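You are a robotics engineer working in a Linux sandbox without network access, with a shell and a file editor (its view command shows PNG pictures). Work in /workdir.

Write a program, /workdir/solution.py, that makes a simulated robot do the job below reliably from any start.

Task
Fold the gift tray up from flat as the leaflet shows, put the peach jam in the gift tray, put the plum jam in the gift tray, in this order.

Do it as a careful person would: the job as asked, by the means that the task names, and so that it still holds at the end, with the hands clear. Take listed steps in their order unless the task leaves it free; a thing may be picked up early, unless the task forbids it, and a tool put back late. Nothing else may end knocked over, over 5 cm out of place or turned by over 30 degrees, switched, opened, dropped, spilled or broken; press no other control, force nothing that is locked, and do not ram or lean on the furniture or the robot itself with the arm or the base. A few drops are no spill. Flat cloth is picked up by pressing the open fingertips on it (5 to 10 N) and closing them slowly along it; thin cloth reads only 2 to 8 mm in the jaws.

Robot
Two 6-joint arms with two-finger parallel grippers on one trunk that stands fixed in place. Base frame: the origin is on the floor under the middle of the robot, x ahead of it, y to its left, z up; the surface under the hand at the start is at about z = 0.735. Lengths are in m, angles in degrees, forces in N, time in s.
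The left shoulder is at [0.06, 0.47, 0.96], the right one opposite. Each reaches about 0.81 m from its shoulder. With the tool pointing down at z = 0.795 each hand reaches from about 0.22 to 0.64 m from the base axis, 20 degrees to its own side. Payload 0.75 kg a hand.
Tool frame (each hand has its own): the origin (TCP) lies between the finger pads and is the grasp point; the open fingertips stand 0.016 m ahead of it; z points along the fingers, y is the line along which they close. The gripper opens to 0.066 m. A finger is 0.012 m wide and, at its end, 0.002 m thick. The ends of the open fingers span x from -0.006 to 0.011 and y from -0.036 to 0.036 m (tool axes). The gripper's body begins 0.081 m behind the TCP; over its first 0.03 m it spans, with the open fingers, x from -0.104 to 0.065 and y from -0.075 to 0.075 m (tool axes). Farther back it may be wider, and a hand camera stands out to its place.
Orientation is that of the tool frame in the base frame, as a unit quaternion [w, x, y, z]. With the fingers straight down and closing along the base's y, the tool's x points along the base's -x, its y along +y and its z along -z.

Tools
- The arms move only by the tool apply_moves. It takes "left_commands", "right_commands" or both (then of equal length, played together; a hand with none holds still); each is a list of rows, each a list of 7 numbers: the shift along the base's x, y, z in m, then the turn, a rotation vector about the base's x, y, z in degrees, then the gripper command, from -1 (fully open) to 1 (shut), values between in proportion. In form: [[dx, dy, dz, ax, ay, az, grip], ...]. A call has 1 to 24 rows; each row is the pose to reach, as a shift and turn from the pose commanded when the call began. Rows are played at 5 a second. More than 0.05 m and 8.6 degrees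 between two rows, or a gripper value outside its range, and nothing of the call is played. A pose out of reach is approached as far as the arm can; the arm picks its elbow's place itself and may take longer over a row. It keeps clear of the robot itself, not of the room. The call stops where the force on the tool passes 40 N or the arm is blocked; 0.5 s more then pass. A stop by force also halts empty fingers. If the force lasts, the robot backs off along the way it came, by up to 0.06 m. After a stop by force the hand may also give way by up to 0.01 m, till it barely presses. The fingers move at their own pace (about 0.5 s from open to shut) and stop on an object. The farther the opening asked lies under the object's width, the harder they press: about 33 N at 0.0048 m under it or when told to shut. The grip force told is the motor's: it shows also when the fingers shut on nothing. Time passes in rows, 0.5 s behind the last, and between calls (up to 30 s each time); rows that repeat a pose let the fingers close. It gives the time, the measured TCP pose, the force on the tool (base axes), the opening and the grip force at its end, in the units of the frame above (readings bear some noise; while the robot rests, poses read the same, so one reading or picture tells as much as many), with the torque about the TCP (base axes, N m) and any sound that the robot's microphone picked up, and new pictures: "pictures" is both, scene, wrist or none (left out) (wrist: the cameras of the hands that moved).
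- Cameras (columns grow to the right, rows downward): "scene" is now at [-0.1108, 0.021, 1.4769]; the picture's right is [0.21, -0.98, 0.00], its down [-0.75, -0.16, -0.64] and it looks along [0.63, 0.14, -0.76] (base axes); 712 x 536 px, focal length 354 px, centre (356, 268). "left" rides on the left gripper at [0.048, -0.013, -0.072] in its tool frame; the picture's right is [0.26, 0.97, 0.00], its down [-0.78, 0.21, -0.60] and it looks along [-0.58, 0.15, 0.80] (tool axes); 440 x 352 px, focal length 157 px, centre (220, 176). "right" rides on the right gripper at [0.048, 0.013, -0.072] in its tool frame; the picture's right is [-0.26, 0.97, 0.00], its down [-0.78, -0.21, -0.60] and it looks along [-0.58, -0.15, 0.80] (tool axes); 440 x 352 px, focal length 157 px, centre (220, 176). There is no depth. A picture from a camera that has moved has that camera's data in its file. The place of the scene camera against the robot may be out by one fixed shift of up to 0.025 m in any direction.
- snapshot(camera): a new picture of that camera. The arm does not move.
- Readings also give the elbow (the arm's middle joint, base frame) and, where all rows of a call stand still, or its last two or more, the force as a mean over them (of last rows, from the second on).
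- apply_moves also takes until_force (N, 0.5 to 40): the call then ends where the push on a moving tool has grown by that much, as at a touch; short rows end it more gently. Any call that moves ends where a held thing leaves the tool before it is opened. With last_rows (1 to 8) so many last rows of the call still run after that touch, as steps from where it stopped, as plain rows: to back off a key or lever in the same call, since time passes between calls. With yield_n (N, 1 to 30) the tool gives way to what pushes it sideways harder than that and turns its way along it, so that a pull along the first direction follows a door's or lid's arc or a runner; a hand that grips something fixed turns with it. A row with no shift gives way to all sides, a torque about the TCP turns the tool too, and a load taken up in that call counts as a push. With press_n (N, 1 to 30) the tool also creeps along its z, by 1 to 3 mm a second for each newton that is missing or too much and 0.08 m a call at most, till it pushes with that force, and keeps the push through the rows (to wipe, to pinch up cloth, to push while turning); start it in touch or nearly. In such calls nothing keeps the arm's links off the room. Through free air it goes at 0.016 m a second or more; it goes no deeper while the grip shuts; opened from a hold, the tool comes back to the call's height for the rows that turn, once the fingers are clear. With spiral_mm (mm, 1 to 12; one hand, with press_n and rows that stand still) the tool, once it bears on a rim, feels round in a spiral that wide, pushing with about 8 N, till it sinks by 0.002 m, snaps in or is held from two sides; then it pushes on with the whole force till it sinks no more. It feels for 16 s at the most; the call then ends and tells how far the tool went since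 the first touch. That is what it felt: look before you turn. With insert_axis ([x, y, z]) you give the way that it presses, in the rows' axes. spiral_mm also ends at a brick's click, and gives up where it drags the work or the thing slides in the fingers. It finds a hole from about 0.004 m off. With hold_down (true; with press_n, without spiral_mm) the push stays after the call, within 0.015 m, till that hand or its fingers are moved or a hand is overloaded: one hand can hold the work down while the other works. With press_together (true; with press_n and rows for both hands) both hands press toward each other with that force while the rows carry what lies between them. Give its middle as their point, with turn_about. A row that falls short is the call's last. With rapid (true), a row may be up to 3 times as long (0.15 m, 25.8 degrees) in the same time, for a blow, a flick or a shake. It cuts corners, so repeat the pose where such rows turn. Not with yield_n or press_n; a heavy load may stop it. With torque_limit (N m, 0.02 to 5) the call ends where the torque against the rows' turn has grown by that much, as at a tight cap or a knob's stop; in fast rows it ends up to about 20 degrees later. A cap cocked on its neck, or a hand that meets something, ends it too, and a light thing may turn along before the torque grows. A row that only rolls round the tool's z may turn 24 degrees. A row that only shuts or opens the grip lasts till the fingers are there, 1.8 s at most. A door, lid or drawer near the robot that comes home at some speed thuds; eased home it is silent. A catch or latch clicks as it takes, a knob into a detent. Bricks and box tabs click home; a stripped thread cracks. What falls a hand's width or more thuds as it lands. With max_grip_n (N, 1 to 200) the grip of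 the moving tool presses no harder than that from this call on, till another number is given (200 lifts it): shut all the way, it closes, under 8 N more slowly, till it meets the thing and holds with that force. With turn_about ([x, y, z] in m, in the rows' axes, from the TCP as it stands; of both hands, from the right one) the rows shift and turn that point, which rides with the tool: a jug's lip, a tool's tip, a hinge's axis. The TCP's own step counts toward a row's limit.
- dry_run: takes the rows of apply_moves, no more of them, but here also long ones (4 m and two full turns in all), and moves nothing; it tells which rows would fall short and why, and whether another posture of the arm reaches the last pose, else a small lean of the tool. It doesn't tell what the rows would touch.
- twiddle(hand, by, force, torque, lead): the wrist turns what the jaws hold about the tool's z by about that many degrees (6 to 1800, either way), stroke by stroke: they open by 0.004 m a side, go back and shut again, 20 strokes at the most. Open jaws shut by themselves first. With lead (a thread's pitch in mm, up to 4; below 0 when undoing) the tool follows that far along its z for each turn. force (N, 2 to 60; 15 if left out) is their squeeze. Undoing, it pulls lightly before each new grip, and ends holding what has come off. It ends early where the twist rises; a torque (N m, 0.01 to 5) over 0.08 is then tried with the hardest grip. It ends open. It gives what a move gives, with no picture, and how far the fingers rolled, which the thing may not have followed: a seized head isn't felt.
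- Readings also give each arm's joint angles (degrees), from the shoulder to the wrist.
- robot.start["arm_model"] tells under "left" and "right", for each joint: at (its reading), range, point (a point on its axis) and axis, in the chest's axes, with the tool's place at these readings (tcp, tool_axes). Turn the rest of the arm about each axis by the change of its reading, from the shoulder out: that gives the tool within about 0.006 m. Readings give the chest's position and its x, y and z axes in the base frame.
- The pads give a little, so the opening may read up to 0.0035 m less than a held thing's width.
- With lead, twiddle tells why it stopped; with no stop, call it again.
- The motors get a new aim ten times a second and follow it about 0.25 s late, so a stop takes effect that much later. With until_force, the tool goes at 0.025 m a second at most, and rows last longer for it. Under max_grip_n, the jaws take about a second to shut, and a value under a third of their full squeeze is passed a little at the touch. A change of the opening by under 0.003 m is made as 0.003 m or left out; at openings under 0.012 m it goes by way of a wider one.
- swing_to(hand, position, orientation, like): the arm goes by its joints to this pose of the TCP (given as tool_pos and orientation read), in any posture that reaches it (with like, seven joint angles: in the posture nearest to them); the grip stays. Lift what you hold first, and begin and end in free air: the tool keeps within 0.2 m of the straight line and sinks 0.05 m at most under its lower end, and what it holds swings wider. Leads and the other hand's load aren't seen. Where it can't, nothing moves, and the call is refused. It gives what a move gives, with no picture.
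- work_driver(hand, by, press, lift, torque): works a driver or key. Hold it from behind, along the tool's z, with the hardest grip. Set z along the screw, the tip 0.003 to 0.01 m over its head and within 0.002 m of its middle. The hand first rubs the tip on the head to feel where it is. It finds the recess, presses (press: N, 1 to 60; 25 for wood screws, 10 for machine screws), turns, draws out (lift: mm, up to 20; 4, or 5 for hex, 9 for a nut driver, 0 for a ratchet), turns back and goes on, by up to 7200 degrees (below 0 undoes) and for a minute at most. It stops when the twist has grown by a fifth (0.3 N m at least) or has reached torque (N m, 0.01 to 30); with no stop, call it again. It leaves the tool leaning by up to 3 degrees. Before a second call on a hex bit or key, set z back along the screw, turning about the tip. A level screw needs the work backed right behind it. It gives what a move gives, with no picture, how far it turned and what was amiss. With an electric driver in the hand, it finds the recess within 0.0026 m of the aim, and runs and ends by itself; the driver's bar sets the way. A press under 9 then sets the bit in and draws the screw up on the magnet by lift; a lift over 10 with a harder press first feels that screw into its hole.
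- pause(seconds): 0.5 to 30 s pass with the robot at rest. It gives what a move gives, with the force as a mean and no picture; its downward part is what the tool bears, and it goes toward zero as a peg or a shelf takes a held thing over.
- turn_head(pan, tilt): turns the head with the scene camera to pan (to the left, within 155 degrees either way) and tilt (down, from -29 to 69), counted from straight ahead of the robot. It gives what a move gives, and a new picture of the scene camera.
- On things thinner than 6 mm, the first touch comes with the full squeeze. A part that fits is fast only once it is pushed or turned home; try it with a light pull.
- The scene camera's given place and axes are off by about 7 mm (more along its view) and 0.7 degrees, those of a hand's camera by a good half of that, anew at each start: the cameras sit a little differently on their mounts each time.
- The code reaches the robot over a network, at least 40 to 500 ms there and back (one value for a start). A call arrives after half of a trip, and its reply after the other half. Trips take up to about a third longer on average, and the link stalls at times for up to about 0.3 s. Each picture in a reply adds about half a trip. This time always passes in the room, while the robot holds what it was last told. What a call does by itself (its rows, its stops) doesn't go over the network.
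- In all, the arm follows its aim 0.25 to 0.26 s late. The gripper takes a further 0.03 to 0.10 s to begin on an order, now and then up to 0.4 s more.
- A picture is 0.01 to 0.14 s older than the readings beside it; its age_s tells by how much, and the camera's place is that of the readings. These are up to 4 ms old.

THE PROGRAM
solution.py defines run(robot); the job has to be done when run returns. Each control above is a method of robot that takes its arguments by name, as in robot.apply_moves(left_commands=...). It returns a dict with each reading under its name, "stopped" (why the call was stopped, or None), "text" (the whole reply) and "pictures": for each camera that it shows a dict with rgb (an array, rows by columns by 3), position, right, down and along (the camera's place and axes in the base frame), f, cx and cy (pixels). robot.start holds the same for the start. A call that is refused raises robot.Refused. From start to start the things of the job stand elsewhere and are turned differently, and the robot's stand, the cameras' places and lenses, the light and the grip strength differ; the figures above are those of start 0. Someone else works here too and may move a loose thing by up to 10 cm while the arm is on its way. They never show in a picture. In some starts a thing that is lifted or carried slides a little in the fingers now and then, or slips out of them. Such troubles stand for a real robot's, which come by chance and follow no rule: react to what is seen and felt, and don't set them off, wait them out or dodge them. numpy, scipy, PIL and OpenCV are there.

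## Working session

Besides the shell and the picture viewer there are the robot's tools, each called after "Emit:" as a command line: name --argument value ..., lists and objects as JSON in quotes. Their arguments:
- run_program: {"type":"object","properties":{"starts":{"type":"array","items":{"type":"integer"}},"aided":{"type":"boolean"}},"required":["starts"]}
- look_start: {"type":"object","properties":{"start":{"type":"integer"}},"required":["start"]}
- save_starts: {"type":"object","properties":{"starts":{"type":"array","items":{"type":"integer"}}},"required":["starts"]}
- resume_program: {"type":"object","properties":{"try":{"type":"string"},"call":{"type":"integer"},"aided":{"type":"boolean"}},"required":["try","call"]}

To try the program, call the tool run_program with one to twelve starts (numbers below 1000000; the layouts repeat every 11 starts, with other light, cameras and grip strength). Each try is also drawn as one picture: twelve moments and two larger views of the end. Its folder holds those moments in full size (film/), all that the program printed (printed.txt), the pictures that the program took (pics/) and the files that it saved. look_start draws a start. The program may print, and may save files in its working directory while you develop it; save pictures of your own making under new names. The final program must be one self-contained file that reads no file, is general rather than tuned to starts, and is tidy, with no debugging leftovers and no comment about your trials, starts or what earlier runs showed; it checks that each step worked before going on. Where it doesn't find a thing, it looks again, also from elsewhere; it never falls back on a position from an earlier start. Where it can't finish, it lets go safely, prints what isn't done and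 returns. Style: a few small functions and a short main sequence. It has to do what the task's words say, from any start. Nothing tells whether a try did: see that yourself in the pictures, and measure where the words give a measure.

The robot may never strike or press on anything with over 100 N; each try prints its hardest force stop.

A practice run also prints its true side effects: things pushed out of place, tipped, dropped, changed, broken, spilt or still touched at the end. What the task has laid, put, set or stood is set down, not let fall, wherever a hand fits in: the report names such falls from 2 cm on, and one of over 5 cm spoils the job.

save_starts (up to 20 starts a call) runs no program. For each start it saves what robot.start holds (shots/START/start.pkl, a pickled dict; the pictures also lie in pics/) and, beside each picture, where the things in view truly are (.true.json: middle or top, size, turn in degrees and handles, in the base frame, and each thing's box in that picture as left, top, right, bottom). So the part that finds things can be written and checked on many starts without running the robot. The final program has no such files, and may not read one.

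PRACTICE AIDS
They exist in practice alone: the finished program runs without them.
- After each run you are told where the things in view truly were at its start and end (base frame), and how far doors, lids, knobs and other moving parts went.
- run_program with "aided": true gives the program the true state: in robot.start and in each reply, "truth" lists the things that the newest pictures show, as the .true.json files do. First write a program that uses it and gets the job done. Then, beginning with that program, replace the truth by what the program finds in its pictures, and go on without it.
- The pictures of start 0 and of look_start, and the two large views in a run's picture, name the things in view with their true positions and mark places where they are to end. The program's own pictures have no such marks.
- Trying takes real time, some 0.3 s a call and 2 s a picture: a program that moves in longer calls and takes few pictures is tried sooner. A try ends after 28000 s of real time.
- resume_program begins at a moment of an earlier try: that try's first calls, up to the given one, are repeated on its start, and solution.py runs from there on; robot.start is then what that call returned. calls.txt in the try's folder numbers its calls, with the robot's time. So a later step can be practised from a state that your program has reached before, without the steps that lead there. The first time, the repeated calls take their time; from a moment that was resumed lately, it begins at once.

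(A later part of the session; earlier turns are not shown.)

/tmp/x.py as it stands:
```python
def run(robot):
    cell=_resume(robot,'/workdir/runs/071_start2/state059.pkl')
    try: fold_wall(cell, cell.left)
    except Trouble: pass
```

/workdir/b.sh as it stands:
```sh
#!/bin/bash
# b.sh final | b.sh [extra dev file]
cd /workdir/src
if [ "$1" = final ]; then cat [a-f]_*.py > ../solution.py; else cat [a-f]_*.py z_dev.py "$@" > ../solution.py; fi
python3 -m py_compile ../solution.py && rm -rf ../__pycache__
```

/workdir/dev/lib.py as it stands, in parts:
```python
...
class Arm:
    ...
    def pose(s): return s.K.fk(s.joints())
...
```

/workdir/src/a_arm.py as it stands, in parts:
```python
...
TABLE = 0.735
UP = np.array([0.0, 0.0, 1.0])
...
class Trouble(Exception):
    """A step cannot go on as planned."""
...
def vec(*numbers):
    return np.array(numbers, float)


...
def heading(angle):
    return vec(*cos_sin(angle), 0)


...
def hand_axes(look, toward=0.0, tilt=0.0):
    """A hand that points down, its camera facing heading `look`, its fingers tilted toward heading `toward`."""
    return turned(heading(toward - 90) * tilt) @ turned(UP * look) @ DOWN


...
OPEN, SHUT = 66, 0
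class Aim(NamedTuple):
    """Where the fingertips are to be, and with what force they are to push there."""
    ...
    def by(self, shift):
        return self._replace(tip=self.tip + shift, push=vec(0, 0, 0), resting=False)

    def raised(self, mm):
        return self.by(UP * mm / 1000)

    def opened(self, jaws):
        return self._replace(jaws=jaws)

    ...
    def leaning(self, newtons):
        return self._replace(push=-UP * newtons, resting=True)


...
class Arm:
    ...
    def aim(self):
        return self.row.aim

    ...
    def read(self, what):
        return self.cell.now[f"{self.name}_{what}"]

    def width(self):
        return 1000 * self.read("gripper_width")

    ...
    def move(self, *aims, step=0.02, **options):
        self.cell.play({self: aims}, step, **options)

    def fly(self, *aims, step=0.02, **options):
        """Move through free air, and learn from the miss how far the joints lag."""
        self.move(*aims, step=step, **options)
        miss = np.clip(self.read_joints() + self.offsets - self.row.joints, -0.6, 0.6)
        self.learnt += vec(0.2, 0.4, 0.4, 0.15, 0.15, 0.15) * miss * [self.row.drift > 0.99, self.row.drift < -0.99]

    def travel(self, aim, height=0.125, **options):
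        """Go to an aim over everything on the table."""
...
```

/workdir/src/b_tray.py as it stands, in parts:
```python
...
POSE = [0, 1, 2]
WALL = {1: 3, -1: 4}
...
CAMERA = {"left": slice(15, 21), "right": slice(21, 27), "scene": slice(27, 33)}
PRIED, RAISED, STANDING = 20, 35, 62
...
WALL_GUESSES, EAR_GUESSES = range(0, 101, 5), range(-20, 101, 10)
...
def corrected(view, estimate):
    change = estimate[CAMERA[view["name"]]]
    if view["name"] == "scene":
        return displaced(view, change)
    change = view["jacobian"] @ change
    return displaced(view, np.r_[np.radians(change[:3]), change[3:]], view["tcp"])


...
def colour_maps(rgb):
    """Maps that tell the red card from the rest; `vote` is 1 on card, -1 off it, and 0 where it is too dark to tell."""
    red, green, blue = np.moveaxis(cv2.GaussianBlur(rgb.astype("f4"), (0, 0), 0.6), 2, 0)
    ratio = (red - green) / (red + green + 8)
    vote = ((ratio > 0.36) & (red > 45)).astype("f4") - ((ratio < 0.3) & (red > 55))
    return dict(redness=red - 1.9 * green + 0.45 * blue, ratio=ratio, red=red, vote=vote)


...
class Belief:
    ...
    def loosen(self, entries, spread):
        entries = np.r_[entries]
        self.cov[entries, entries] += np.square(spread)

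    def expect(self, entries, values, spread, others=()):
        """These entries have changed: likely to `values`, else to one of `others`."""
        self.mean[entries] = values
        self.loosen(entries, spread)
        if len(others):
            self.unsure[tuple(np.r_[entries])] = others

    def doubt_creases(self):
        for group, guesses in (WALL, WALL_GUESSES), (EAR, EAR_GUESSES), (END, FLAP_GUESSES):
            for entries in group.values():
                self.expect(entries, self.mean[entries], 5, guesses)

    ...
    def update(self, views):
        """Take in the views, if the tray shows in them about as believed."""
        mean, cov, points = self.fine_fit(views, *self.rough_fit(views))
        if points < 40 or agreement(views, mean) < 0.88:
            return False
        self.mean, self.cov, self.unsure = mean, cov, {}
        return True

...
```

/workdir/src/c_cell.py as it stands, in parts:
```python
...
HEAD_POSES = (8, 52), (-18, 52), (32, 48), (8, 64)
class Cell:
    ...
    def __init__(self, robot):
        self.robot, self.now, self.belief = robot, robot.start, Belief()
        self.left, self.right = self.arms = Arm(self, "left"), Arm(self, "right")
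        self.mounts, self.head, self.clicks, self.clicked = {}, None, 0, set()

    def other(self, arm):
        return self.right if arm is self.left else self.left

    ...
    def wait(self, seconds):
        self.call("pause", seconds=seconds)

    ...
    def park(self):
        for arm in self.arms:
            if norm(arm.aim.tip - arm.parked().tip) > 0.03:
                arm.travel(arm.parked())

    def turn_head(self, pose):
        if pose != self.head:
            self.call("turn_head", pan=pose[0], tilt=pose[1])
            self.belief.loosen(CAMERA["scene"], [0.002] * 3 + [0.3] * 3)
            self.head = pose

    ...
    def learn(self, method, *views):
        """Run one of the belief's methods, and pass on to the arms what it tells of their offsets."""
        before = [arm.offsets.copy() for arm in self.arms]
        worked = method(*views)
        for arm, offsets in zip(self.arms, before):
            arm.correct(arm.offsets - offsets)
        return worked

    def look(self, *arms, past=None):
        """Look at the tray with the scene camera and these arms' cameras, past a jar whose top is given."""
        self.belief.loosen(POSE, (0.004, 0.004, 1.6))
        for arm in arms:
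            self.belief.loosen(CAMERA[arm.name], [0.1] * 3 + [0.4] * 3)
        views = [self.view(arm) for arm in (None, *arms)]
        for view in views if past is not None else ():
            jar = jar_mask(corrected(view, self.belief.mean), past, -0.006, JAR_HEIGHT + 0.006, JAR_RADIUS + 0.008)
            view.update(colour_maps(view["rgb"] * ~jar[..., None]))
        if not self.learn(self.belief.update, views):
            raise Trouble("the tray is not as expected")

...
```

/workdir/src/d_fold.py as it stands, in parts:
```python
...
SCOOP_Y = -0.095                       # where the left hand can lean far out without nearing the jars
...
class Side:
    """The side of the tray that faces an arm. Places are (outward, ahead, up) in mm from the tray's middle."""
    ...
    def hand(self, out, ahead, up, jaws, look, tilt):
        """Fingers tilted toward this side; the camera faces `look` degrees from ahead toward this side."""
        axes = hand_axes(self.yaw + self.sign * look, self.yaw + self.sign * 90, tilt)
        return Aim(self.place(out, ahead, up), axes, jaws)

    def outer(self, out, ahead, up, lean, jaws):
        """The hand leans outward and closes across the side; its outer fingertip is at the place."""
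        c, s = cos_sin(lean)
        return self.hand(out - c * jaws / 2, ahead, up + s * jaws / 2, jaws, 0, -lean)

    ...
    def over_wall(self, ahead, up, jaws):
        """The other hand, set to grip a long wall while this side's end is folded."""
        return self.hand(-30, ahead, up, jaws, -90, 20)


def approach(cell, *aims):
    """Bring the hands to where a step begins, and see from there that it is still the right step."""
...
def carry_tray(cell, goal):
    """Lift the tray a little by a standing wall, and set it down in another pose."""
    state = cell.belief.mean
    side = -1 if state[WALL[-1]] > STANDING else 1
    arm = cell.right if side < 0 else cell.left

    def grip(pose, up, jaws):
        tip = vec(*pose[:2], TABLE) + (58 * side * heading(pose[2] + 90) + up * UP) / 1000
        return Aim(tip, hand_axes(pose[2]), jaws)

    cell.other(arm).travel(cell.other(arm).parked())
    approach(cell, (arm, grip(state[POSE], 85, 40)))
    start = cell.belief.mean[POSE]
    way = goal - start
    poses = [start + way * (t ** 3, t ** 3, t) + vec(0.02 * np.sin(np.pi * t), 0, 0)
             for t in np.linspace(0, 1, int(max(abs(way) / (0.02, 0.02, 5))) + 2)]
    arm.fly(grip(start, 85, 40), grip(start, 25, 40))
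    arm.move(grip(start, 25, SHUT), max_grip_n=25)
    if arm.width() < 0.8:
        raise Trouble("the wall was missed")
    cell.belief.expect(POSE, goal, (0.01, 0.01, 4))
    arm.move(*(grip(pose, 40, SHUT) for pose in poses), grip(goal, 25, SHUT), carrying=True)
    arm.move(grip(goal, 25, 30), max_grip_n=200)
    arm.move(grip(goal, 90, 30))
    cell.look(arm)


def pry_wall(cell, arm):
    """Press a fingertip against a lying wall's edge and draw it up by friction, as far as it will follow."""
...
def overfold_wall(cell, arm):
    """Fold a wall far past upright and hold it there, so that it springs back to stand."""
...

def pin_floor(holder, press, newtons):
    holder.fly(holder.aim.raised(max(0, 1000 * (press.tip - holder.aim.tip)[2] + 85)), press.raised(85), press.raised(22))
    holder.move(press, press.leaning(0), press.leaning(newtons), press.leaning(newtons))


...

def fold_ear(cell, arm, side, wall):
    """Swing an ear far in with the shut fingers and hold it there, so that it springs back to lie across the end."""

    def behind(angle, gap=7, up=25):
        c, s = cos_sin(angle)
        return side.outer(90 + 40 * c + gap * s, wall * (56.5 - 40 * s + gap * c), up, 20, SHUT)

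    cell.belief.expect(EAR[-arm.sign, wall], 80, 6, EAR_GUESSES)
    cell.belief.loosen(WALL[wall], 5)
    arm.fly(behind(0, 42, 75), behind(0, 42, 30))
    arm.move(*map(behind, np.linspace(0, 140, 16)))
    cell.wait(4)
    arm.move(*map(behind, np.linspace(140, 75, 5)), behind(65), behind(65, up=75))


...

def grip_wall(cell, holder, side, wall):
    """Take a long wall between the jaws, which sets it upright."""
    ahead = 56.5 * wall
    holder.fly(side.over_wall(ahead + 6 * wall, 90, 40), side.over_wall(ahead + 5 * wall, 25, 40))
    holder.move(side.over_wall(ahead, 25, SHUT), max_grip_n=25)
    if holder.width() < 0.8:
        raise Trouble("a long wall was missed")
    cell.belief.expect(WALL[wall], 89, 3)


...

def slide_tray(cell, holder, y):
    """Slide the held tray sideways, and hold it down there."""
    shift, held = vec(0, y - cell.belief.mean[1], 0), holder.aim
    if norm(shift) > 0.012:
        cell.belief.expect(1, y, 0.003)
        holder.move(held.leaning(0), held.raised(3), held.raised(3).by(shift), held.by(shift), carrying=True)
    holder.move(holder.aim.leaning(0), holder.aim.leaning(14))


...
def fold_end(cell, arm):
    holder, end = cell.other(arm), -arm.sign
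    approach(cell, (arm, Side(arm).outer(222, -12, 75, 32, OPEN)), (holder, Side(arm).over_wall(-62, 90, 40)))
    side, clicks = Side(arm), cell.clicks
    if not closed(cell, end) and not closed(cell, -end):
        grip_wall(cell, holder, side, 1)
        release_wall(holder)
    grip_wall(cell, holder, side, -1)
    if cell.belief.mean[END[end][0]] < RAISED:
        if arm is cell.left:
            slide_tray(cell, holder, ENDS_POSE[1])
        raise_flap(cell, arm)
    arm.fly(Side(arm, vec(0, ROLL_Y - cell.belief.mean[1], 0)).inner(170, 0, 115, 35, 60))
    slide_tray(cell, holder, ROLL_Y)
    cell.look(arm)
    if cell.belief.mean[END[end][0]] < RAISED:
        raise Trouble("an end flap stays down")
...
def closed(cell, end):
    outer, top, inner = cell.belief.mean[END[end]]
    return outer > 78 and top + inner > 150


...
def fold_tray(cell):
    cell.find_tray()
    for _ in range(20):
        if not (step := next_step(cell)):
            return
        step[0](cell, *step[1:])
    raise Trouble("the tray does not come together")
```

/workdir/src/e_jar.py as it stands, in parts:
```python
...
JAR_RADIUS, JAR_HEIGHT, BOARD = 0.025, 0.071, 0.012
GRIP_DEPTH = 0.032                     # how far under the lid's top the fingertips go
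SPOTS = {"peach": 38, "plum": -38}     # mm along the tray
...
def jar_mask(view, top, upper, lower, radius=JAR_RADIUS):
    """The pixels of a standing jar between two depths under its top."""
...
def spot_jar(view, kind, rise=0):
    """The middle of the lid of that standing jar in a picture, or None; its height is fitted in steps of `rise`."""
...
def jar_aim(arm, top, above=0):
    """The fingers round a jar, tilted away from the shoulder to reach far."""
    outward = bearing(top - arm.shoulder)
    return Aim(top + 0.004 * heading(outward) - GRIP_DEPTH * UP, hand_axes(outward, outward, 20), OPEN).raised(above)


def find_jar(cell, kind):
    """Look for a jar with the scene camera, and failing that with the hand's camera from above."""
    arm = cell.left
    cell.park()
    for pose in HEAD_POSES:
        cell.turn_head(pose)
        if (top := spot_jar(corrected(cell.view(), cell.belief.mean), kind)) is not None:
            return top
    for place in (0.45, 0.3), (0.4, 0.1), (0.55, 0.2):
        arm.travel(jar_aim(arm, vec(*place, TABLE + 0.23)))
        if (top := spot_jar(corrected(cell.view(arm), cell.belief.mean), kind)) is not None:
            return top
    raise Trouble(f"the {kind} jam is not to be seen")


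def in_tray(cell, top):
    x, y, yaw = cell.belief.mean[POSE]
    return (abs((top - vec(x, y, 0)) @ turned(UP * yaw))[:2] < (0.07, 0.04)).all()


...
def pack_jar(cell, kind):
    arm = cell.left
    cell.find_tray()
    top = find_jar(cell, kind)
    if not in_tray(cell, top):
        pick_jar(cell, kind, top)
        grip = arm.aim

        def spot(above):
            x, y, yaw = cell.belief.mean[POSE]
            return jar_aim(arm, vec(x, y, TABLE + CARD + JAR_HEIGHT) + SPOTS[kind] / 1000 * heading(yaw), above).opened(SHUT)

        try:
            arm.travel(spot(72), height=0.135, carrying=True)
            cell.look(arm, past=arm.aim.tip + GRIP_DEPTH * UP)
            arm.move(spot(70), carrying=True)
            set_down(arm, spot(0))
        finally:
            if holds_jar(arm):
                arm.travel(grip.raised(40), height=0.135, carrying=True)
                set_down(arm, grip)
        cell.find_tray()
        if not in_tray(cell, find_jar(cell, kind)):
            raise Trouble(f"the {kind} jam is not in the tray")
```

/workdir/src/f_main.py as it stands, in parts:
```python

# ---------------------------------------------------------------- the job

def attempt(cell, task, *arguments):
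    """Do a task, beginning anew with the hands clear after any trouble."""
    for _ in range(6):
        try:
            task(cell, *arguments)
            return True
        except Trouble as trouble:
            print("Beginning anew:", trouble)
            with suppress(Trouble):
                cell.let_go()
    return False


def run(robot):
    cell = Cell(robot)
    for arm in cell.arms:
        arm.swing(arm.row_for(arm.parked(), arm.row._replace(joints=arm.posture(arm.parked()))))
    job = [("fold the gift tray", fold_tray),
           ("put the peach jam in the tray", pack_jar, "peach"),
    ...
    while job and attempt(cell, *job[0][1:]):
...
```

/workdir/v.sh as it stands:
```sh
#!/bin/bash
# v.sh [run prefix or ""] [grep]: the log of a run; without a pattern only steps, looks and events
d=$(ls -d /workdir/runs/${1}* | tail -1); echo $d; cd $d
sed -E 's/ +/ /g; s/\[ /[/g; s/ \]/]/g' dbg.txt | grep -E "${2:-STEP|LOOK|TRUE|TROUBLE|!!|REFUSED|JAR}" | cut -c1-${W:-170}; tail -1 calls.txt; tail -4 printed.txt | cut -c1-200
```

Emit:
resume_program --try "071_start2" --call 59 --aided true

```text
start 2: the program ran to its end; ended at 153 s after 24 calls; force stops 1, the hardest at 40 N; side effects: gift tray is still touched; gift tray back is still touched; picture: runs/076_start2/film.png
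truly, at the start (base frame, m): gift tray middle [0.418, -0.121, 0.736], turned 35.0 degrees; peach jam middle [0.396, 0.23, 0.782], turned -37.0 degrees; gift tray inside top [0.416, -0.118, 0.738], turned 35.0 degrees; plum jam middle [0.475, 0.308, 0.782], turned -57.0 degrees; small jam board middle [0.436, 0.269, 0.741], turned -45.0 degrees; gift tray left back ear middle [0.278, -0.12, 0.736], turned to 0.0 degrees (shut 90.0, open 0.0); gift tray left outer wall middle [0.32, -0.19, 0.736], turned to 0.0 degrees (shut 90.0, open 0.0); gift tray left wall top middle [0.296, -0.207, 0.736], turned to -0.0 degrees (shut 90.0, open 0.0); gift tray back wall middle [0.37, -0.053, 0.736], turned to -0.0 degrees (shut 90.0, open 0.0); gift tray left inner wall middle [0.272, -0.224, 0.736], turned to -0.0 degrees (shut 90.0, open 0.0); gift tray right back ear middle [0.465, 0.012, 0.736], turned to -0.0 degrees (shut 90.0, open 0.0); gift tray left front ear middle [0.372, -0.254, 0.736], turned to -0.0 degrees (shut 90.0, open 0.0); gift tray front wall middle [0.466, -0.189, 0.736], turned to -0.0 degrees (shut 90.0, open 0.0); gift tray right inner wall middle [0.565, -0.017, 0.736], turned to -0.0 degrees (shut 90.0, open 0.0); gift tray right outer wall middle [0.516, -0.051, 0.736], turned to 0.0 degrees (shut 90.0, open 0.0); gift tray right wall top middle [0.541, -0.034, 0.736], turned to -0.0 degrees (shut 90.0, open 0.0)
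truly, at the end (base frame, m): gift tray middle [0.423, -0.105, 0.736], turned -1.0 degrees; peach jam middle [0.396, 0.23, 0.782], turned -37.0 degrees; gift tray inside top [0.423, -0.101, 0.738], turned -1.0 degrees; plum jam middle [0.475, 0.308, 0.782], turned -57.0 degrees; gift tray back wall middle [0.424, -0.069, 0.753], turned to 140.8 degrees (shut 90.0, open 0.0); gift tray front wall middle [0.422, -0.167, 0.763], turned to 78.7 degrees (shut 90.0, open 0.0); gift tray right back ear middle [0.538, -0.067, 0.757], turned to -13.1 degrees (shut 90.0, open 0.0); gift tray right outer wall middle [0.543, -0.108, 0.737], turned to 0.4 degrees (shut 90.0, open 0.0); gift tray left outer wall middle [0.303, -0.102, 0.737], turned to 0.8 degrees (shut 90.0, open 0.0); gift tray left back ear middle [0.31, -0.062, 0.757], turned to -13.1 degrees (shut 90.0, open 0.0); gift tray left front ear middle [0.308, -0.171, 0.76], turned to -17.6 degrees (shut 90.0, open 0.0); gift tray right wall top middle [0.573, -0.108, 0.737], turned to -0.2 degrees (shut 90.0, open 0.0); gift tray right front ear middle [0.535, -0.176, 0.76], turned to -17.6 degrees (shut 90.0, open 0.0); gift tray left wall top middle [0.273, -0.102, 0.737], turned to -0.0 degrees (shut 90.0, open 0.0); gift tray right inner wall middle [0.602, -0.109, 0.737], turned to 0.1 degrees (shut 90.0, open 0.0); gift tray left inner wall middle [0.244, -0.101, 0.738], turned to -0.1 degrees (shut 90.0, open 0.0)
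truly, parts that move: gift tray left back ear turns from 90 (shut) to 0 (open) degrees: 0 at the start, -13.8 to 0 on the way, -13.1 at the end; gift tray left outer wall turns from 90 (shut) to 0 (open) degrees: 0 at the start, 0 to 0.9 on the way, 0.8 at the end; gift tray left wall top turns from 90 (shut) to 0 (open) degrees: -0 at the start, -0 to 0.1 on the way, -0 at the end; gift tray back wall turns from 90 (shut) to 0 (open) degrees: -0 at the start, -0 to 141.4 on the way, 140.8 at the end; gift tray left inner wall turns from 90 (shut) to 0 (open) degrees: -0 at the start, -0.1 to -0 on the way, -0.1 at the end; gift tray right back ear turns from 90 (shut) to 0 (open) degrees: -0 at the start, -13.8 to 0.2 on the way, -13.1 at the end; gift tray left front ear turns from 90 (shut) to 0 (open) degrees: -0 at the start, -17.6 to -0 on the way, -17.6 at the end; gift tray front wall turns from 90 (shut) to 0 (open) degrees: -0 at the start, -0 to 89 on the way, 78.7 at the end
```

```bash
cd /workdir; W=150 ./v.sh "" "." | cut -c1-130 | sed 's/e+-.*//'
```

```text
/workdir/runs/076_start2
STEP #59 fold_wall left
 #60 l approach [-15 96 81] d [0 0 -1] F5 w60.2 | (420 -62 3) w-:87 
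 #61 r approach [0 -62 90] d [1 0 2] F5 w40.0 | (420 -62 3) w-:87 
 LOOK #64 slr pts 410 agr 0.95 (422 -61 3) w-:88 
 TRUE (420 -62 3) w-:87 
 #65 r scoop_wall [0 -62 25] d [0 1 1] F5 w40.0 | (420 -62 3) w-:87 
 #66 r scoop_wall [0 -57 25] d [-1 1 0] F15 w1.9 | (420 -62 3) w-:89 
 #67 r scoop_wall [0 -63 65] d [1 -1 -2] F14 w1.8 | (422 -97 3) w-:74 
 #68 l scoop_wall [25 99 24] d [2 -1 0] F12 w60.2 | (421 -97 2) w-:73 
 #69 l scoop_wall [25 75 23] d [0 1 0] F14 w60.2 | (421 -98 2) w-:72 
 #70 r scoop_wall [0 -59 26] d [-1 -2 0] F14 w1.8 | (420 -97 3) w-:86 
 #71 r scoop_wall [0 -59 26] d [-1 1 -1] F13 w33.8 | (420 -97 3) w-:87 
 #72 r pin_floor [-15 -8 26] d [0 0 2] F5 w0.0 | (420 -98 2) w-:87 
 #73 r pin_floor [-15 -8 4] d [0 -1 1] F14 w0.0 | (420 -98 2) w+:9 w-:80 
 #74 l scoop_wall [25 40 51] d [5 8 -6] F27 w61.1 hold [-1 -4 18] | (422 -101 1) w+:54 w-:79 
 #76 l scoop_wall [25 107 75] d [0 1 1] F6 w60.2 hold [0 -3 17] | (422 -101 1) w+:27 w-:79 
 LOOK #78 sl pts 278 agr 0.94 (424 -99 1) w+:23 w-:88 
 TRUE (422 -101 1) w+:27 w-:79 
 #79 l overfold_wall [25 120 5] d [-1 0 1] F12 w0.0 hold [1 -3 17] | (422 -100 1) w+:27 w-:79 
 #81 !! stopped in row 2 (right hand): the force on the tool passed its limit at 40 N (the readings are from after the stop); the 
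 #83 l overfold_wall [32 22 27] d [0 0 0] F10 w0.0 | (423 -105 -1) w+:141 w-:79 e++:-13 
TROUBLE #83 fold_wall stopped in row 2 (right hand): the force on the tool passed its limit at 40 N (the readings are from after t
83 153.1 s swing_to
```

```bash
cd /workdir; python3 - <<'E'
p='src/d_fold.py'; s=open(p).read()
a=s.index('def pin_floor('); b=s.index('def fold_ear(cell')
s=s[:a]+'''def grip_wall(arm, grip, outward):
    """Take a long wall, which may lean outward, between the jaws; that sets it upright."""
    around = grip.by(0.005 * outward).opened(40)
    arm.fly(around.raised(65), around)
    arm.move(grip.opened(40), grip, max_grip_n=25)
    if arm.width() < 0.8:
        raise Trouble("a long wall was missed")


def release_wall(arm):
    free = arm.aim._replace(push=0 * UP)
    arm.move(free, free.opened(34), free.opened(34), max_grip_n=200)
    arm.move(arm.aim.raised(65))


def floor_pin(side):
    return side.hand(-8, -15, 4.5, SHUT, -70, 22)


def pin_floor(holder, side):
    press = floor_pin(side)
    holder.fly(press.raised(85), press.raised(22))
    holder.move(press, press.leaning(0), press.leaning(24), press.leaning(24))


def scoop_wall(cell, arm):
    """Lift the blank by its standing wall, lay the other wall's edge on a slanted finger, and sweep that wall up."""
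    holder, side = cell.other(arm), Side(arm)
    grip_wall(holder, side.hand(-57, 0, 25, SHUT, 0, 0), -side.out)
    cell.belief.expect(1, SCOOP_Y, 0.004)
    cell.belief.expect(WALL[arm.sign], 30, 8, WALL_GUESSES)
    side = Side(arm)
    holder.move(holder.aim.raised(12), side.hand(-62, 0, 65, SHUT, 0, 16), carrying=True)
    arm.fly(*(side.outer(122, 25, up, 40, 60) for up in (70, 30, 5)))
    arm.move(side.outer(92, 25, 5, 40, 60), step=0.01)
    holder.move(side.hand(-59, 0, 26, SHUT, 0, 8), step=0.008, carrying=True)
    release_wall(holder)
    pin_floor(holder, side)
    arm.move(*(side.outer(out, 25, up, lean, 60) for out, up, lean in ((88, 18, 35), (80, 30, 30), (66, 40, 25))), step=0.005)
    cell.wait(1)
    arm.move(side.outer(86, 25, 31, 30, 60), side.outer(120, 25, 35, 30, 60), side.outer(135, 25, 65, 20, 60))
    cell.look(arm)


def fold_wall(cell, arm):
    holder, crease, side = cell.other(arm), WALL[arm.sign], Side(arm)
    scoop = cell.belief.mean[crease] < PRIED and cell.belief.mean[WALL[-arm.sign]] > STANDING
    approach(cell, (arm, side.outer(125, -15, 75, 12, 60)),
             (holder, side.hand(-62, 0, 90, 40, 0, 0) if scoop else floor_pin(side).raised(85)))
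    if scoop:
        scoop_wall(cell, arm)
    else:
        pin_floor(holder, Side(arm))
        for _ in range(5):
            if cell.belief.mean[crease] < PRIED:
                pry_wall(cell, arm)
                cell.look(arm)
    if cell.belief.mean[crease] < PRIED:
        raise Trouble("a long wall stays down")
    overfold_wall(cell, arm)
    holder.move(holder.aim.leaning(0), holder.aim.raised(85))
    cell.look(*cell.arms)


'''+s[b:]
a=s.index('def grip_wall(cell, holder'); b=s.index('def slide_tray(')
s=s[:a]+s[b:]
s=s.replace('''    if not closed(cell, end) and not closed(cell, -end):
        grip_wall(cell, holder, side, 1)
        release_wall(holder)
    grip_wall(cell, holder, side, -1)
''','''    for wall in (-1,) if closed(cell, end) or closed(cell, -end) else (1, -1):
        grip_wall(holder, side.over_wall(56.5 * wall, 25, SHUT), wall * heading(side.yaw))
        cell.belief.expect(WALL[wall], 89, 3)
        if wall > 0:
            release_wall(holder)
''')
s=s.replace('''    arm.fly(grip(start, 85, 40), grip(start, 25, 40))
    arm.move(grip(start, 25, SHUT), max_grip_n=25)
    if arm.width() < 0.8:
        raise Trouble("the wall was missed")
''','''    grip_wall(arm, grip(start, 25), side * heading(start[2] + 90))
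''')
s=s.replace('''    def grip(pose, up, jaws):
        tip = vec(*pose[:2], TABLE) + (58 * side * heading(pose[2] + 90) + up * UP) / 1000
        return Aim(tip, hand_axes(pose[2]), jaws)
''','''    def grip(pose, up):
        tip = vec(*pose[:2], TABLE) + (57 * side * heading(pose[2] + 90) + up * UP) / 1000
        return Aim(tip, hand_axes(pose[2]), SHUT)
''')
s=s.replace("approach(cell, (arm, grip(state[POSE], 85, 40)))","approach(cell, (arm, grip(state[POSE], 90).opened(40)))")
s=s.replace('''    arm.move(*(grip(pose, 40, SHUT) for pose in poses), grip(goal, 25, SHUT), carrying=True)
    arm.move(grip(goal, 25, 30), max_grip_n=200)
    arm.move(grip(goal, 90, 30))
''','''    arm.move(*(grip(pose, 40) for pose in poses), grip(goal, 25), carrying=True)
    release_wall(arm)
''')
open(p,'w').write(s)
E
./b.sh /tmp/x.py
```

```text
(no output)
```

Emit:
resume_program --try "071_start2" --call 59 --aided true

```text
start 2: the program ran to its end; ended at 163 s after 29 calls; force stops 0; side effects: none; picture: runs/077_start2/film.png
truly, at the start (base frame, m): gift tray middle [0.418, -0.121, 0.736], turned 35.0 degrees; peach jam middle [0.396, 0.23, 0.782], turned -37.0 degrees; gift tray inside top [0.416, -0.118, 0.738], turned 35.0 degrees; plum jam middle [0.475, 0.308, 0.782], turned -57.0 degrees; small jam board middle [0.436, 0.269, 0.741], turned -45.0 degrees; gift tray left back ear middle [0.278, -0.12, 0.736], turned to 0.0 degrees (shut 90.0, open 0.0); gift tray left outer wall middle [0.32, -0.19, 0.736], turned to 0.0 degrees (shut 90.0, open 0.0); gift tray left wall top middle [0.296, -0.207, 0.736], turned to -0.0 degrees (shut 90.0, open 0.0); gift tray back wall middle [0.37, -0.053, 0.736], turned to -0.0 degrees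 (shut 90.0, open 0.0); gift tray left inner wall middle [0.272, -0.224, 0.736], turned to -0.0 degrees (shut 90.0, open 0.0); gift tray right back ear middle [0.465, 0.012, 0.736], turned to -0.0 degrees (shut 90.0, open 0.0); gift tray left front ear middle [0.372, -0.254, 0.736], turned to -0.0 degrees (shut 90.0, open 0.0); gift tray front wall middle [0.466, -0.189, 0.736], turned to -0.0 degrees (shut 90.0, open 0.0); gift tray right inner wall middle [0.565, -0.017, 0.736], turned to -0.0 degrees (shut 90.0, open 0.0); gift tray right outer wall middle [0.516, -0.051, 0.736], turned to 0.0 degrees (shut 90.0, open 0.0); gift tray right wall top middle [0.541, -0.034, 0.736], turned to -0.0 degrees (shut 90.0, open 0.0)
truly, at the end (base frame, m): gift tray middle [0.423, -0.098, 0.736], turned 0.0 degrees; peach jam middle [0.396, 0.23, 0.782], turned -37.0 degrees; gift tray inside top [0.423, -0.094, 0.738], turned 0.0 degrees; plum jam middle [0.475, 0.308, 0.782], turned -57.0 degrees; gift tray front wall middle [0.424, -0.161, 0.762], turned to 75.8 degrees (shut 90.0, open 0.0); gift tray back wall middle [0.423, -0.04, 0.763], turned to 86.5 degrees (shut 90.0, open 0.0); gift tray right back ear middle [0.537, -0.034, 0.761], turned to -13.0 degrees (shut 90.0, open 0.0); gift tray left front ear middle [0.31, -0.169, 0.759], turned to -17.6 degrees (shut 90.0, open 0.0); gift tray left outer wall middle [0.303, -0.099, 0.737], turned to 0.2 degrees (shut 90.0, open 0.0); gift tray left back ear middle [0.309, -0.035, 0.761], turned to -13.0 degrees (shut 90.0, open 0.0); gift tray right front ear middle [0.537, -0.167, 0.759], turned to -17.6 degrees (shut 90.0, open 0.0); gift tray right outer wall middle [0.543, -0.097, 0.737], turned to 0.1 degrees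 (shut 90.0, open 0.0); gift tray left wall top middle [0.273, -0.099, 0.737], turned to 0.1 degrees (shut 90.0, open 0.0); gift tray right wall top middle [0.573, -0.097, 0.737], turned to -0.2 degrees (shut 90.0, open 0.0); gift tray left inner wall middle [0.244, -0.099, 0.737], turned to 0.0 degrees (shut 90.0, open 0.0); gift tray right inner wall middle [0.602, -0.097, 0.737], turned to 0.2 degrees (shut 90.0, open 0.0)
truly, parts that move: gift tray left back ear turns from 90 (shut) to 0 (open) degrees: 0 at the start, -29.1 to 0 on the way, -13 at the end; gift tray left outer wall turns from 90 (shut) to 0 (open) degrees: 0 at the start, 0 to 1 on the way, 0.2 at the end; gift tray left wall top turns from 90 (shut) to 0 (open) degrees: -0 at the start, -0 to 0.1 on the way, 0.1 at the end; gift tray back wall turns from 90 (shut) to 0 (open) degrees: -0 at the start, -0 to 147.1 on the way, 86.5 at the end; gift tray left inner wall turns from 90 (shut) to 0 (open) degrees: -0 at the start, -0 to -0 on the way, 0 at the end; gift tray right back ear turns from 90 (shut) to 0 (open) degrees: -0 at the start, -29.1 to 0.1 on the way, -13 at the end; gift tray left front ear turns from 90 (shut) to 0 (open) degrees: -0 at the start, -17.6 to -0 on the way, -17.6 at the end; gift tray front wall turns from 90 (shut) to 0 (open) degrees: -0 at the start, -0 to 89.3 on the way, 75.8 at the end
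```

```bash
cd /workdir; W=150 ./v.sh "" "." | cut -c1-130 | sed 's/e+-.*//'
```

```text
/workdir/runs/077_start2
STEP #59 fold_wall left
 #60 l approach [-15 96 81] d [0 0 -1] F5 w60.2 | (420 -62 3) w-:87 
 #61 r approach [0 -62 90] d [1 0 2] F5 w40.0 | (420 -62 3) w-:87 
 LOOK #64 slr pts 410 agr 0.95 (422 -61 3) w-:88 
 TRUE (420 -62 3) w-:87 
 #65 r grip_wall [0 -62 25] d [0 1 1] F5 w40.0 | (420 -62 3) w-:87 
 #66 r grip_wall [0 -57 25] d [-1 0 0] F12 w1.9 | (420 -62 3) w-:89 
 #67 r scoop_wall [0 -62 65] d [0 -2 -1] F15 w1.8 | (421 -96 3) w-:74 
 #68 l scoop_wall [25 99 24] d [2 -1 0] F12 w60.2 | (421 -97 2) w-:73 
 #69 l scoop_wall [25 69 24] d [-1 1 -1] F14 w60.2 | (421 -97 2) w-:73 
 #70 r scoop_wall [0 -59 26] d [-1 0 0] F14 w1.8 | (420 -95 2) w-:88 
 #71 r release_wall [0 -59 26] d [-1 0 0] F10 w33.8 | (420 -96 2) w-:87 
 #72 r release_wall [0 -59 91] d [-2 1 -2] F6 w33.8 | (420 -96 2) w-:87 
 #73 r pin_floor [-15 -8 26] d [-2 -3 -1] F4 w0.0 | (420 -96 2) w-:87 
 #74 r pin_floor [-15 -8 4] d [-2 -2 0] F23 w0.0 | (421 -95 2) w+:16 w-:77 
 #75 l scoop_wall [25 39 53] d [1 7 -7] F27 w60.9 hold [-5 -4 23] | (421 -96 2) w+:62 w-:76 
 #77 l scoop_wall [25 107 75] d [-2 -1 0] F6 w60.2 hold [-5 -4 23] | (421 -96 2) w+:31 w-:76 
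 LOOK #79 sl pts 263 agr 0.95 (423 -96 2) w+:27 w-:88 
 TRUE (421 -96 2) w+:31 w-:76 
 #80 l overfold_wall [25 118 8] d [1 1 1] F13 w0.0 hold [-5 -4 24] | (421 -96 2) w+:31 w-:76 
 #82 l overfold_wall [25 18 18] d [6 6 6] F34 w0.0 hold [-3 -6 25] | (423 -98 1) w+:145 w-:76 e++:-22 
 #84 l overfold_wall [25 117 80] d [1 0 1] F14 w0.0 hold [-2 -5 25] | (423 -99 -0) w+:86 w-:76 e++:-13 
 #85 r fold_wall [-16 -8 90] d [3 -1 -1] F6 w0.0 | (423 -98 -0) w+:86 w-:76 e++:-13 
 LOOK #88 slr pts 357 agr 0.95 (425 -99 -0) w+:87 w-:88 e++:-14 
 TRUE (423 -98 -0) w+:86 w-:76 e++:-13 
88 163.3 s snapshot
```

```bash
cd /workdir; python3 - <<'E'
p='src/d_fold.py'; s=open(p).read()
s=s.replace('''    cell.belief.expect(WALL[arm.sign], 30, 8, WALL_GUESSES)
''','''    cell.belief.expect([WALL[arm.sign], WALL[-arm.sign]], (30, 77), 6)
    cell.belief.expect(WALL[arm.sign], 30, 6, WALL_GUESSES)
''')
open(p,'w').write(s)
p='src/c_cell.py'; s=open(p).read()
a=s.index('    def look(self')
s=s[:a]+'''    def without_jars(self, view):
        camera, rgb = corrected(view, self.belief.mean), view["rgb"].copy()
        for top in self.jars.values():
            rgb[jar_mask(camera, top, -0.006, JAR_HEIGHT + 0.006, JAR_RADIUS + 0.008)] = 0
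        return dict(view, **colour_maps(rgb))

    def look(self, *arms):
        """Look at the tray with the scene camera and these arms' cameras."""
        self.belief.loosen(POSE, (0.004, 0.004, 1.6))
        for arm in arms:
            self.belief.loosen(CAMERA[arm.name], [0.1] * 3 + [0.4] * 3)
        if not self.learn(self.belief.update, [self.without_jars(self.view(arm)) for arm in (None, *arms)]):
            raise Trouble("the tray is not as expected")

    def find_tray(self):
        self.park()
        for pose in HEAD_POSES:
            self.turn_head(pose)
            if self.learn(self.belief.search, self.without_jars(self.view())):
                return
            self.belief.doubt_creases()
        raise Trouble("the tray is not to be seen")
'''
s=s.replace("self.mounts, self.head, self.clicks, self.clicked = {}, None, 0, set()","self.mounts, self.jars, self.head, self.clicks, self.clicked = {}, {}, None, 0, set()")
open(p,'w').write(s)
p='src/e_jar.py'; s=open(p).read()
a=s.index('def find_jar('); b=s.index('def in_tray(')
s=s[:a]+'''def note_jars(cell, arm=None):
    view = corrected(cell.view(arm), cell.belief.mean)
    cell.jars.update({kind: top for kind in SPOTS if (top := spot_jar(view, kind)) is not None})


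def find_jar(cell, kind):
    """Look for a jar with the scene camera, and failing that with the hand's camera from above."""
    cell.park()
    cell.jars.pop(kind, None)
    for pose in HEAD_POSES:
        if kind not in cell.jars:
            cell.turn_head(pose)
            note_jars(cell)
    for place in (0.45, 0.3), (0.4, 0.1), (0.55, 0.2), (0.35, -0.05):
        if kind not in cell.jars:
            cell.left.travel(jar_aim(cell.left, vec(*place, TABLE + 0.23)))
            note_jars(cell, cell.left)
    if kind not in cell.jars:
        raise Trouble(f"the {kind} jam is not to be seen")
    cell.find_tray()
    return cell.jars[kind]


'''+s[b:]
s=s.replace('''    cell.find_tray()
    top = find_jar(cell, kind)
''','''    top = find_jar(cell, kind)
''')
s=s.replace('''            cell.look(arm, past=arm.aim.tip + GRIP_DEPTH * UP)
''','''            cell.jars[kind] = arm.aim.tip + GRIP_DEPTH * UP
            cell.look(arm)
''')
s=s.replace('''        cell.find_tray()
        if not in_tray(cell, find_jar(cell, kind)):''','''        if not in_tray(cell, find_jar(cell, kind)):''')
open(p,'w').write(s)
p='src/f_main.py'; s=open(p).read()
s=s.replace("for _ in range(6):","for _ in range(10):")
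open(p,'w').write(s)
E
./b.sh
```

```text
(no output)
```

Emit:
run_program --starts '[2,3,4]' --aided true

```text
start 2: the program ran to its end; ended at 543 s after 305 calls; force stops 0; side effects: none; picture: runs/078_start2/film.png
truly, at the start (base frame, m): gift tray middle [0.418, -0.121, 0.736], turned 35.0 degrees; peach jam middle [0.396, 0.23, 0.782], turned -37.0 degrees; gift tray inside top [0.416, -0.118, 0.738], turned 35.0 degrees; plum jam middle [0.475, 0.308, 0.782], turned -57.0 degrees; small jam board middle [0.436, 0.269, 0.741], turned -45.0 degrees; gift tray left back ear middle [0.278, -0.12, 0.736], turned to 0.0 degrees (shut 90.0, open 0.0); gift tray left outer wall middle [0.32, -0.19, 0.736], turned to 0.0 degrees (shut 90.0, open 0.0); gift tray left wall top middle [0.296, -0.207, 0.736], turned to -0.0 degrees (shut 90.0, open 0.0); gift tray back wall middle [0.37, -0.053, 0.736], turned to -0.0 degrees (shut 90.0, open 0.0); gift tray left inner wall middle [0.272, -0.224, 0.736], turned to -0.0 degrees (shut 90.0, open 0.0); gift tray right back ear middle [0.465, 0.012, 0.736], turned to -0.0 degrees (shut 90.0, open 0.0); gift tray left front ear middle [0.372, -0.254, 0.736], turned to -0.0 degrees (shut 90.0, open 0.0); gift tray front wall middle [0.466, -0.189, 0.736], turned to -0.0 degrees (shut 90.0, open 0.0); gift tray right inner wall middle [0.565, -0.017, 0.736], turned to -0.0 degrees (shut 90.0, open 0.0); gift tray right outer wall middle [0.516, -0.051, 0.736], turned to 0.0 degrees (shut 90.0, open 0.0); gift tray right wall top middle [0.541, -0.034, 0.736], turned to -0.0 degrees (shut 90.0, open 0.0)
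truly, at the end (base frame, m): gift tray middle [0.326, -0.046, 0.736], turned -90.0 degrees; peach jam middle [0.324, -0.078, 0.773], turned -65.0 degrees; gift tray inside top [0.33, -0.046, 0.738], turned -90.0 degrees; plum jam middle [0.324, -0.002, 0.773], turned -97.0 degrees; small jam board middle [0.436, 0.269, 0.741], turned -45.0 degrees; gift tray right wall top middle [0.326, -0.136, 0.79], turned to 83.9 degrees (shut 90.0, open 0.0); gift tray right outer wall middle [0.326, -0.14, 0.763], turned to 89.5 degrees (shut 90.0, open 0.0); gift tray right inner wall middle [0.326, -0.132, 0.764], turned to 95.3 degrees (shut 90.0, open 0.0); gift tray right front ear middle [0.294, -0.136, 0.761], turned to 89.5 degrees (shut 90.0, open 0.0); gift tray left wall top middle [0.326, 0.044, 0.79], turned to 88.7 degrees (shut 90.0, open 0.0); gift tray left outer wall middle [0.326, 0.048, 0.763], turned to 89.5 degrees (shut 90.0, open 0.0); gift tray back wall middle [0.383, -0.046, 0.763], turned to 89.4 degrees (shut 90.0, open 0.0)
truly, parts that move: gift tray left back ear turns from 90 (shut) to 0 (open) degrees: 0 at the start, -27.9 to 143.2 on the way, 89.5 at the end; gift tray left outer wall turns from 90 (shut) to 0 (open) degrees: 0 at the start, 0 to 90.5 on the way, 89.5 at the end; gift tray left wall top turns from 90 (shut) to 0 (open) degrees: -0 at the start, -0.1 to 98.7 on the way, 88.7 at the end; gift tray back wall turns from 90 (shut) to 0 (open) degrees: -0 at the start, -0 to 146.9 on the way, 89.4 at the end; gift tray left inner wall turns from 90 (shut) to 0 (open) degrees: -0 at the start, -0 to 106.1 on the way, 90.5 at the end; gift tray right back ear turns from 90 (shut) to 0 (open) degrees: -0 at the start, -27.9 to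 145.2 on the way, 89.5 at the end; gift tray left front ear turns from 90 (shut) to 0 (open) degrees: -0 at the start, -39.4 to 136.4 on the way, 89.5 at the end; gift tray front wall turns from 90 (shut) to 0 (open) degrees: -0 at the start, -0 to 149.6 on the way, 90.3 at the end
Beginning anew: the peach jam is gone
All done.

start 3: the program ran to its end; ended at 4287 s after 2976 calls; force stops 7, the hardest at 40 N; side effects: none; picture: runs/078_start3/film.png
truly, at the start (base frame, m): gift tray middle [0.482, -0.06, 0.736], turned -79.0 degrees; peach jam middle [0.546, 0.294, 0.782], turned 128.0 degrees; gift tray inside top [0.486, -0.059, 0.738], turned -79.0 degrees; plum jam middle [0.451, 0.239, 0.782], turned 108.0 degrees; gift tray front wall middle [0.401, -0.076, 0.736], turned to -0.0 degrees (shut 90.0, open 0.0); gift tray right front ear middle [0.424, -0.188, 0.736], turned to -0.0 degrees (shut 90.0, open 0.0); small jam board middle [0.499, 0.266, 0.741], turned 120.0 degrees; gift tray left front ear middle [0.38, 0.037, 0.736], turned to -0.0 degrees (shut 90.0, open 0.0); gift tray right outer wall middle [0.505, -0.178, 0.736], turned to 0.0 degrees (shut 90.0, open 0.0); gift tray left inner wall middle [0.448, 0.116, 0.736], turned to -0.0 degrees (shut 90.0, open 0.0); gift tray right wall top middle [0.511, -0.207, 0.736], turned to -0.0 degrees (shut 90.0, open 0.0); gift tray left outer wall middle [0.459, 0.058, 0.736], turned to 0.0 degrees (shut 90.0, open 0.0); gift tray left wall top middle [0.453, 0.087, 0.736], turned to -0.0 degrees (shut 90.0, open 0.0); gift tray right inner wall middle [0.517, -0.236, 0.736], turned to -0.0 degrees (shut 90.0, open 0.0); gift tray back wall middle [0.564, -0.044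, 0.736], turned to -0.0 degrees (shut 90.0, open 0.0); gift tray right back ear middle [0.584, -0.157, 0.736], turned to -0.0 degrees (shut 90.0, open 0.0)
truly, at the end (base frame, m): gift tray middle [0.355, -0.053, 0.736], turned -96.0 degrees; peach jam middle [0.546, 0.294, 0.782], turned 128.0 degrees; gift tray inside top [0.359, -0.053, 0.738], turned -96.0 degrees; plum jam middle [0.451, 0.239, 0.782], turned 108.0 degrees; small jam board middle [0.499, 0.266, 0.741], turned 120.0 degrees; gift tray right inner wall middle [0.338, -0.231, 0.737], turned to -0.1 degrees (shut 90.0, open 0.0); gift tray right wall top middle [0.341, -0.202, 0.737], turned to -0.1 degrees (shut 90.0, open 0.0); gift tray right back ear middle [0.379, -0.15, 0.762], turned to 79.6 degrees (shut 90.0, open 0.0); gift tray right outer wall middle [0.344, -0.172, 0.737], turned to 0.2 degrees (shut 90.0, open 0.0); gift tray right front ear middle [0.314, -0.144, 0.761], turned to 78.5 degrees (shut 90.0, open 0.0); gift tray left wall top middle [0.364, 0.037, 0.79], turned to 86.8 degrees (shut 90.0, open 0.0); gift tray back wall middle [0.412, -0.058, 0.763], turned to 89.6 degrees (shut 90.0, open 0.0); gift tray left outer wall middle [0.364, 0.04, 0.763], turned to 89.5 degrees (shut 90.0, open 0.0); gift tray front wall middle [0.299, -0.047, 0.763], turned to 90.5 degrees (shut 90.0, open 0.0); gift tray left inner wall middle [0.364, 0.033, 0.764], turned to 92.5 degrees (shut 90.0, open 0.0)
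truly, parts that move: gift tray front wall turns from 90 (shut) to 0 (open) degrees: -0 at the start, -0.1 to 149 on the way, 90.5 at the end; gift tray right front ear turns from 90 (shut) to 0 (open) degrees: -0 at the start, -37.2 to 140.4 on the way, 78.5 at the end; gift tray left front ear turns from 90 (shut) to 0 (open) degrees: -0 at the start, -37.2 to 138.1 on the way, 89.5 at the end; gift tray right outer wall turns from 90 (shut) to 0 (open) degrees: 0 at the start, 0 to 0.6 on the way, 0.2 at the end; gift tray left inner wall turns from 90 (shut) to 0 (open) degrees: -0 at the start, -0.1 to 110.4 on the way, 92.5 at the end; gift tray right wall top turns from 90 (shut) to 0 (open) degrees: -0 at the start, -0.1 to 0.1 on the way, -0.1 at the end; gift tray left outer wall turns from 90 (shut) to 0 (open) degrees: 0 at the start, 0 to 90.5 on the way, 89.5 at the end; gift tray left wall top turns from 90 (shut) to 0 (open) degrees: -0 at the start, -0.1 to 92.5 on the way, 86.8 at the end
Beginning anew: stopped in row 1 (left hand): the force on the tool passed its limit at 40 N (the readings are from after the stop); the commanded pose is now the measured one
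Beginning anew: the tray has changed
Beginning anew: the tray is not as expected
Beginning anew: the tray does not come together
Beginning anew: stopped in row 2 (left hand): the force on the tool passed its limit at 40 N (the readings are from after the stop); the commanded pose is now the measured one
Beginning anew: stopped in row 2 (left hand): the force on the tool passed its limit at 40 N (the readings are from after the stop); the commanded pose is now the measured one
Beginning anew: stopped in row 2 (left hand): the force on the tool passed its limit at 40 N (the readings are from after the stop); the commanded pose is now the measured one
Beginning anew: stopped in row 2 (left hand): the force on the tool passed its limit at 40 N (the readings are from after the stop); the commanded pose is now the measured one
Beginning anew: stopped in row 1 (left hand): the force on the tool passed its limit at 40 N (the readings are from after the stop); the commanded pose is now the measured one
Beginning anew: stopped in row 2 (left hand): the force on the tool passed its limit at 40 N (the readings are from after the stop); the commanded pose is now the measured one
Not done: fold the gift tray; put the peach jam in the tray; put the plum jam in the tray

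start 4: the program ran to its end; ended at 306 s after 139 calls; force stops 0; side effects: none; picture: runs/078_start4/film.png
truly, at the start (base frame, m): gift tray middle [0.496, -0.041, 0.736], turned -59.0 degrees; peach jam middle [0.385, 0.29, 0.782], turned -121.0 degrees; gift tray inside top [0.5, -0.039, 0.738], turned -59.0 degrees; plum jam middle [0.47, 0.22, 0.782], turned -141.0 degrees; gift tray front wall middle [0.425, -0.084, 0.736], turned to -0.0 degrees (shut 90.0, open 0.0); gift tray left front ear middle [0.367, 0.015, 0.736], turned to -0.0 degrees (shut 90.0, open 0.0); gift tray left outer wall middle [0.435, 0.062, 0.736], turned to 0.0 degrees (shut 90.0, open 0.0); gift tray right front ear middle [0.485, -0.181, 0.736], turned to -0.0 degrees (shut 90.0, open 0.0); gift tray left wall top middle [0.419, 0.087, 0.736], turned to -0.0 degrees (shut 90.0, open 0.0); gift tray left inner wall middle [0.404, 0.113, 0.736], turned to -0.0 degrees (shut 90.0, open 0.0); small jam board middle [0.428, 0.255, 0.741], turned -129.0 degrees; gift tray right outer wall middle [0.558, -0.144, 0.736], turned to 0.0 degrees (shut 90.0, open 0.0); gift tray back wall middle [0.568, 0.002, 0.736], turned to -0.0 degrees (shut 90.0, open 0.0); gift tray left back ear middle [0.508, 0.099, 0.736], turned to 0.0 degrees (shut 90.0, open 0.0); gift tray right wall top middle [0.573, -0.17, 0.736], turned to -0.0 degrees (shut 90.0, open 0.0); gift tray right inner wall middle [0.589, -0.195, 0.736], turned to -0.0 degrees (shut 90.0, open 0.0)
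truly, at the end (base frame, m): gift tray middle [0.436, -0.087, 0.736], turned -1.0 degrees; peach jam middle [0.385, 0.29, 0.782], turned -121.0 degrees; gift tray inside top [0.436, -0.083, 0.738], turned -1.0 degrees; plum jam middle [0.47, 0.22, 0.782], turned -141.0 degrees; small jam board middle [0.428, 0.255, 0.741], turned -129.0 degrees; gift tray left front ear middle [0.319, -0.166, 0.737], turned to 0.0 degrees (shut 90.0, open 0.0); gift tray front wall middle [0.434, -0.17, 0.737], turned to 0.0 degrees (shut 90.0, open 0.0); gift tray right front ear middle [0.549, -0.172, 0.737], turned to 0.0 degrees (shut 90.0, open 0.0); gift tray left outer wall middle [0.316, -0.084, 0.737], turned to 0.1 degrees (shut 90.0, open 0.0); gift tray left wall top middle [0.286, -0.083, 0.737], turned to -0.1 degrees (shut 90.0, open 0.0); gift tray left inner wall middle [0.257, -0.082, 0.737], turned to 0.1 degrees (shut 90.0, open 0.0)
truly, parts that move: gift tray front wall turns from 90 (shut) to 0 (open) degrees: -0 at the start, -0 to -0 on the way, 0 at the end; gift tray left front ear turns from 90 (shut) to 0 (open) degrees: -0 at the start, -0 to -0 on the way, 0 at the end; gift tray left outer wall turns from 90 (shut) to 0 (open) degrees: 0 at the start, 0 to 0.1 on the way, 0.1 at the end; gift tray right front ear turns from 90 (shut) to 0 (open) degrees: -0 at the start, -0 to -0 on the way, 0 at the end; gift tray left wall top turns from 90 (shut) to 0 (open) degrees: -0 at the start, -0.1 to -0 on the way, -0.1 at the end; gift tray left inner wall turns from 90 (shut) to 0 (open) degrees: -0 at the start, -0 to 0.1 on the way, 0.1 at the end; gift tray right outer wall turns from 90 (shut) to 0 (open) degrees: 0 at the start, 0 to 0 on the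 way, 0 at the end; gift tray back wall turns from 90 (shut) to 0 (open) degrees: -0 at the start, -0 to -0 on the way, 0 at the end
Beginning anew: a pose is out of reach
Beginning anew: a pose is out of reach
Beginning anew: a pose is out of reach
Beginning anew: a pose is out of reach
Beginning anew: a pose is out of reach
Beginning anew: a pose is out of reach
Beginning anew: a pose is out of reach
Beginning anew: a pose is out of reach
Beginning anew: a pose is out of reach
Beginning anew: a pose is out of reach
Not done: fold the gift tray; put the peach jam in the tray; put the plum jam in the tray
```

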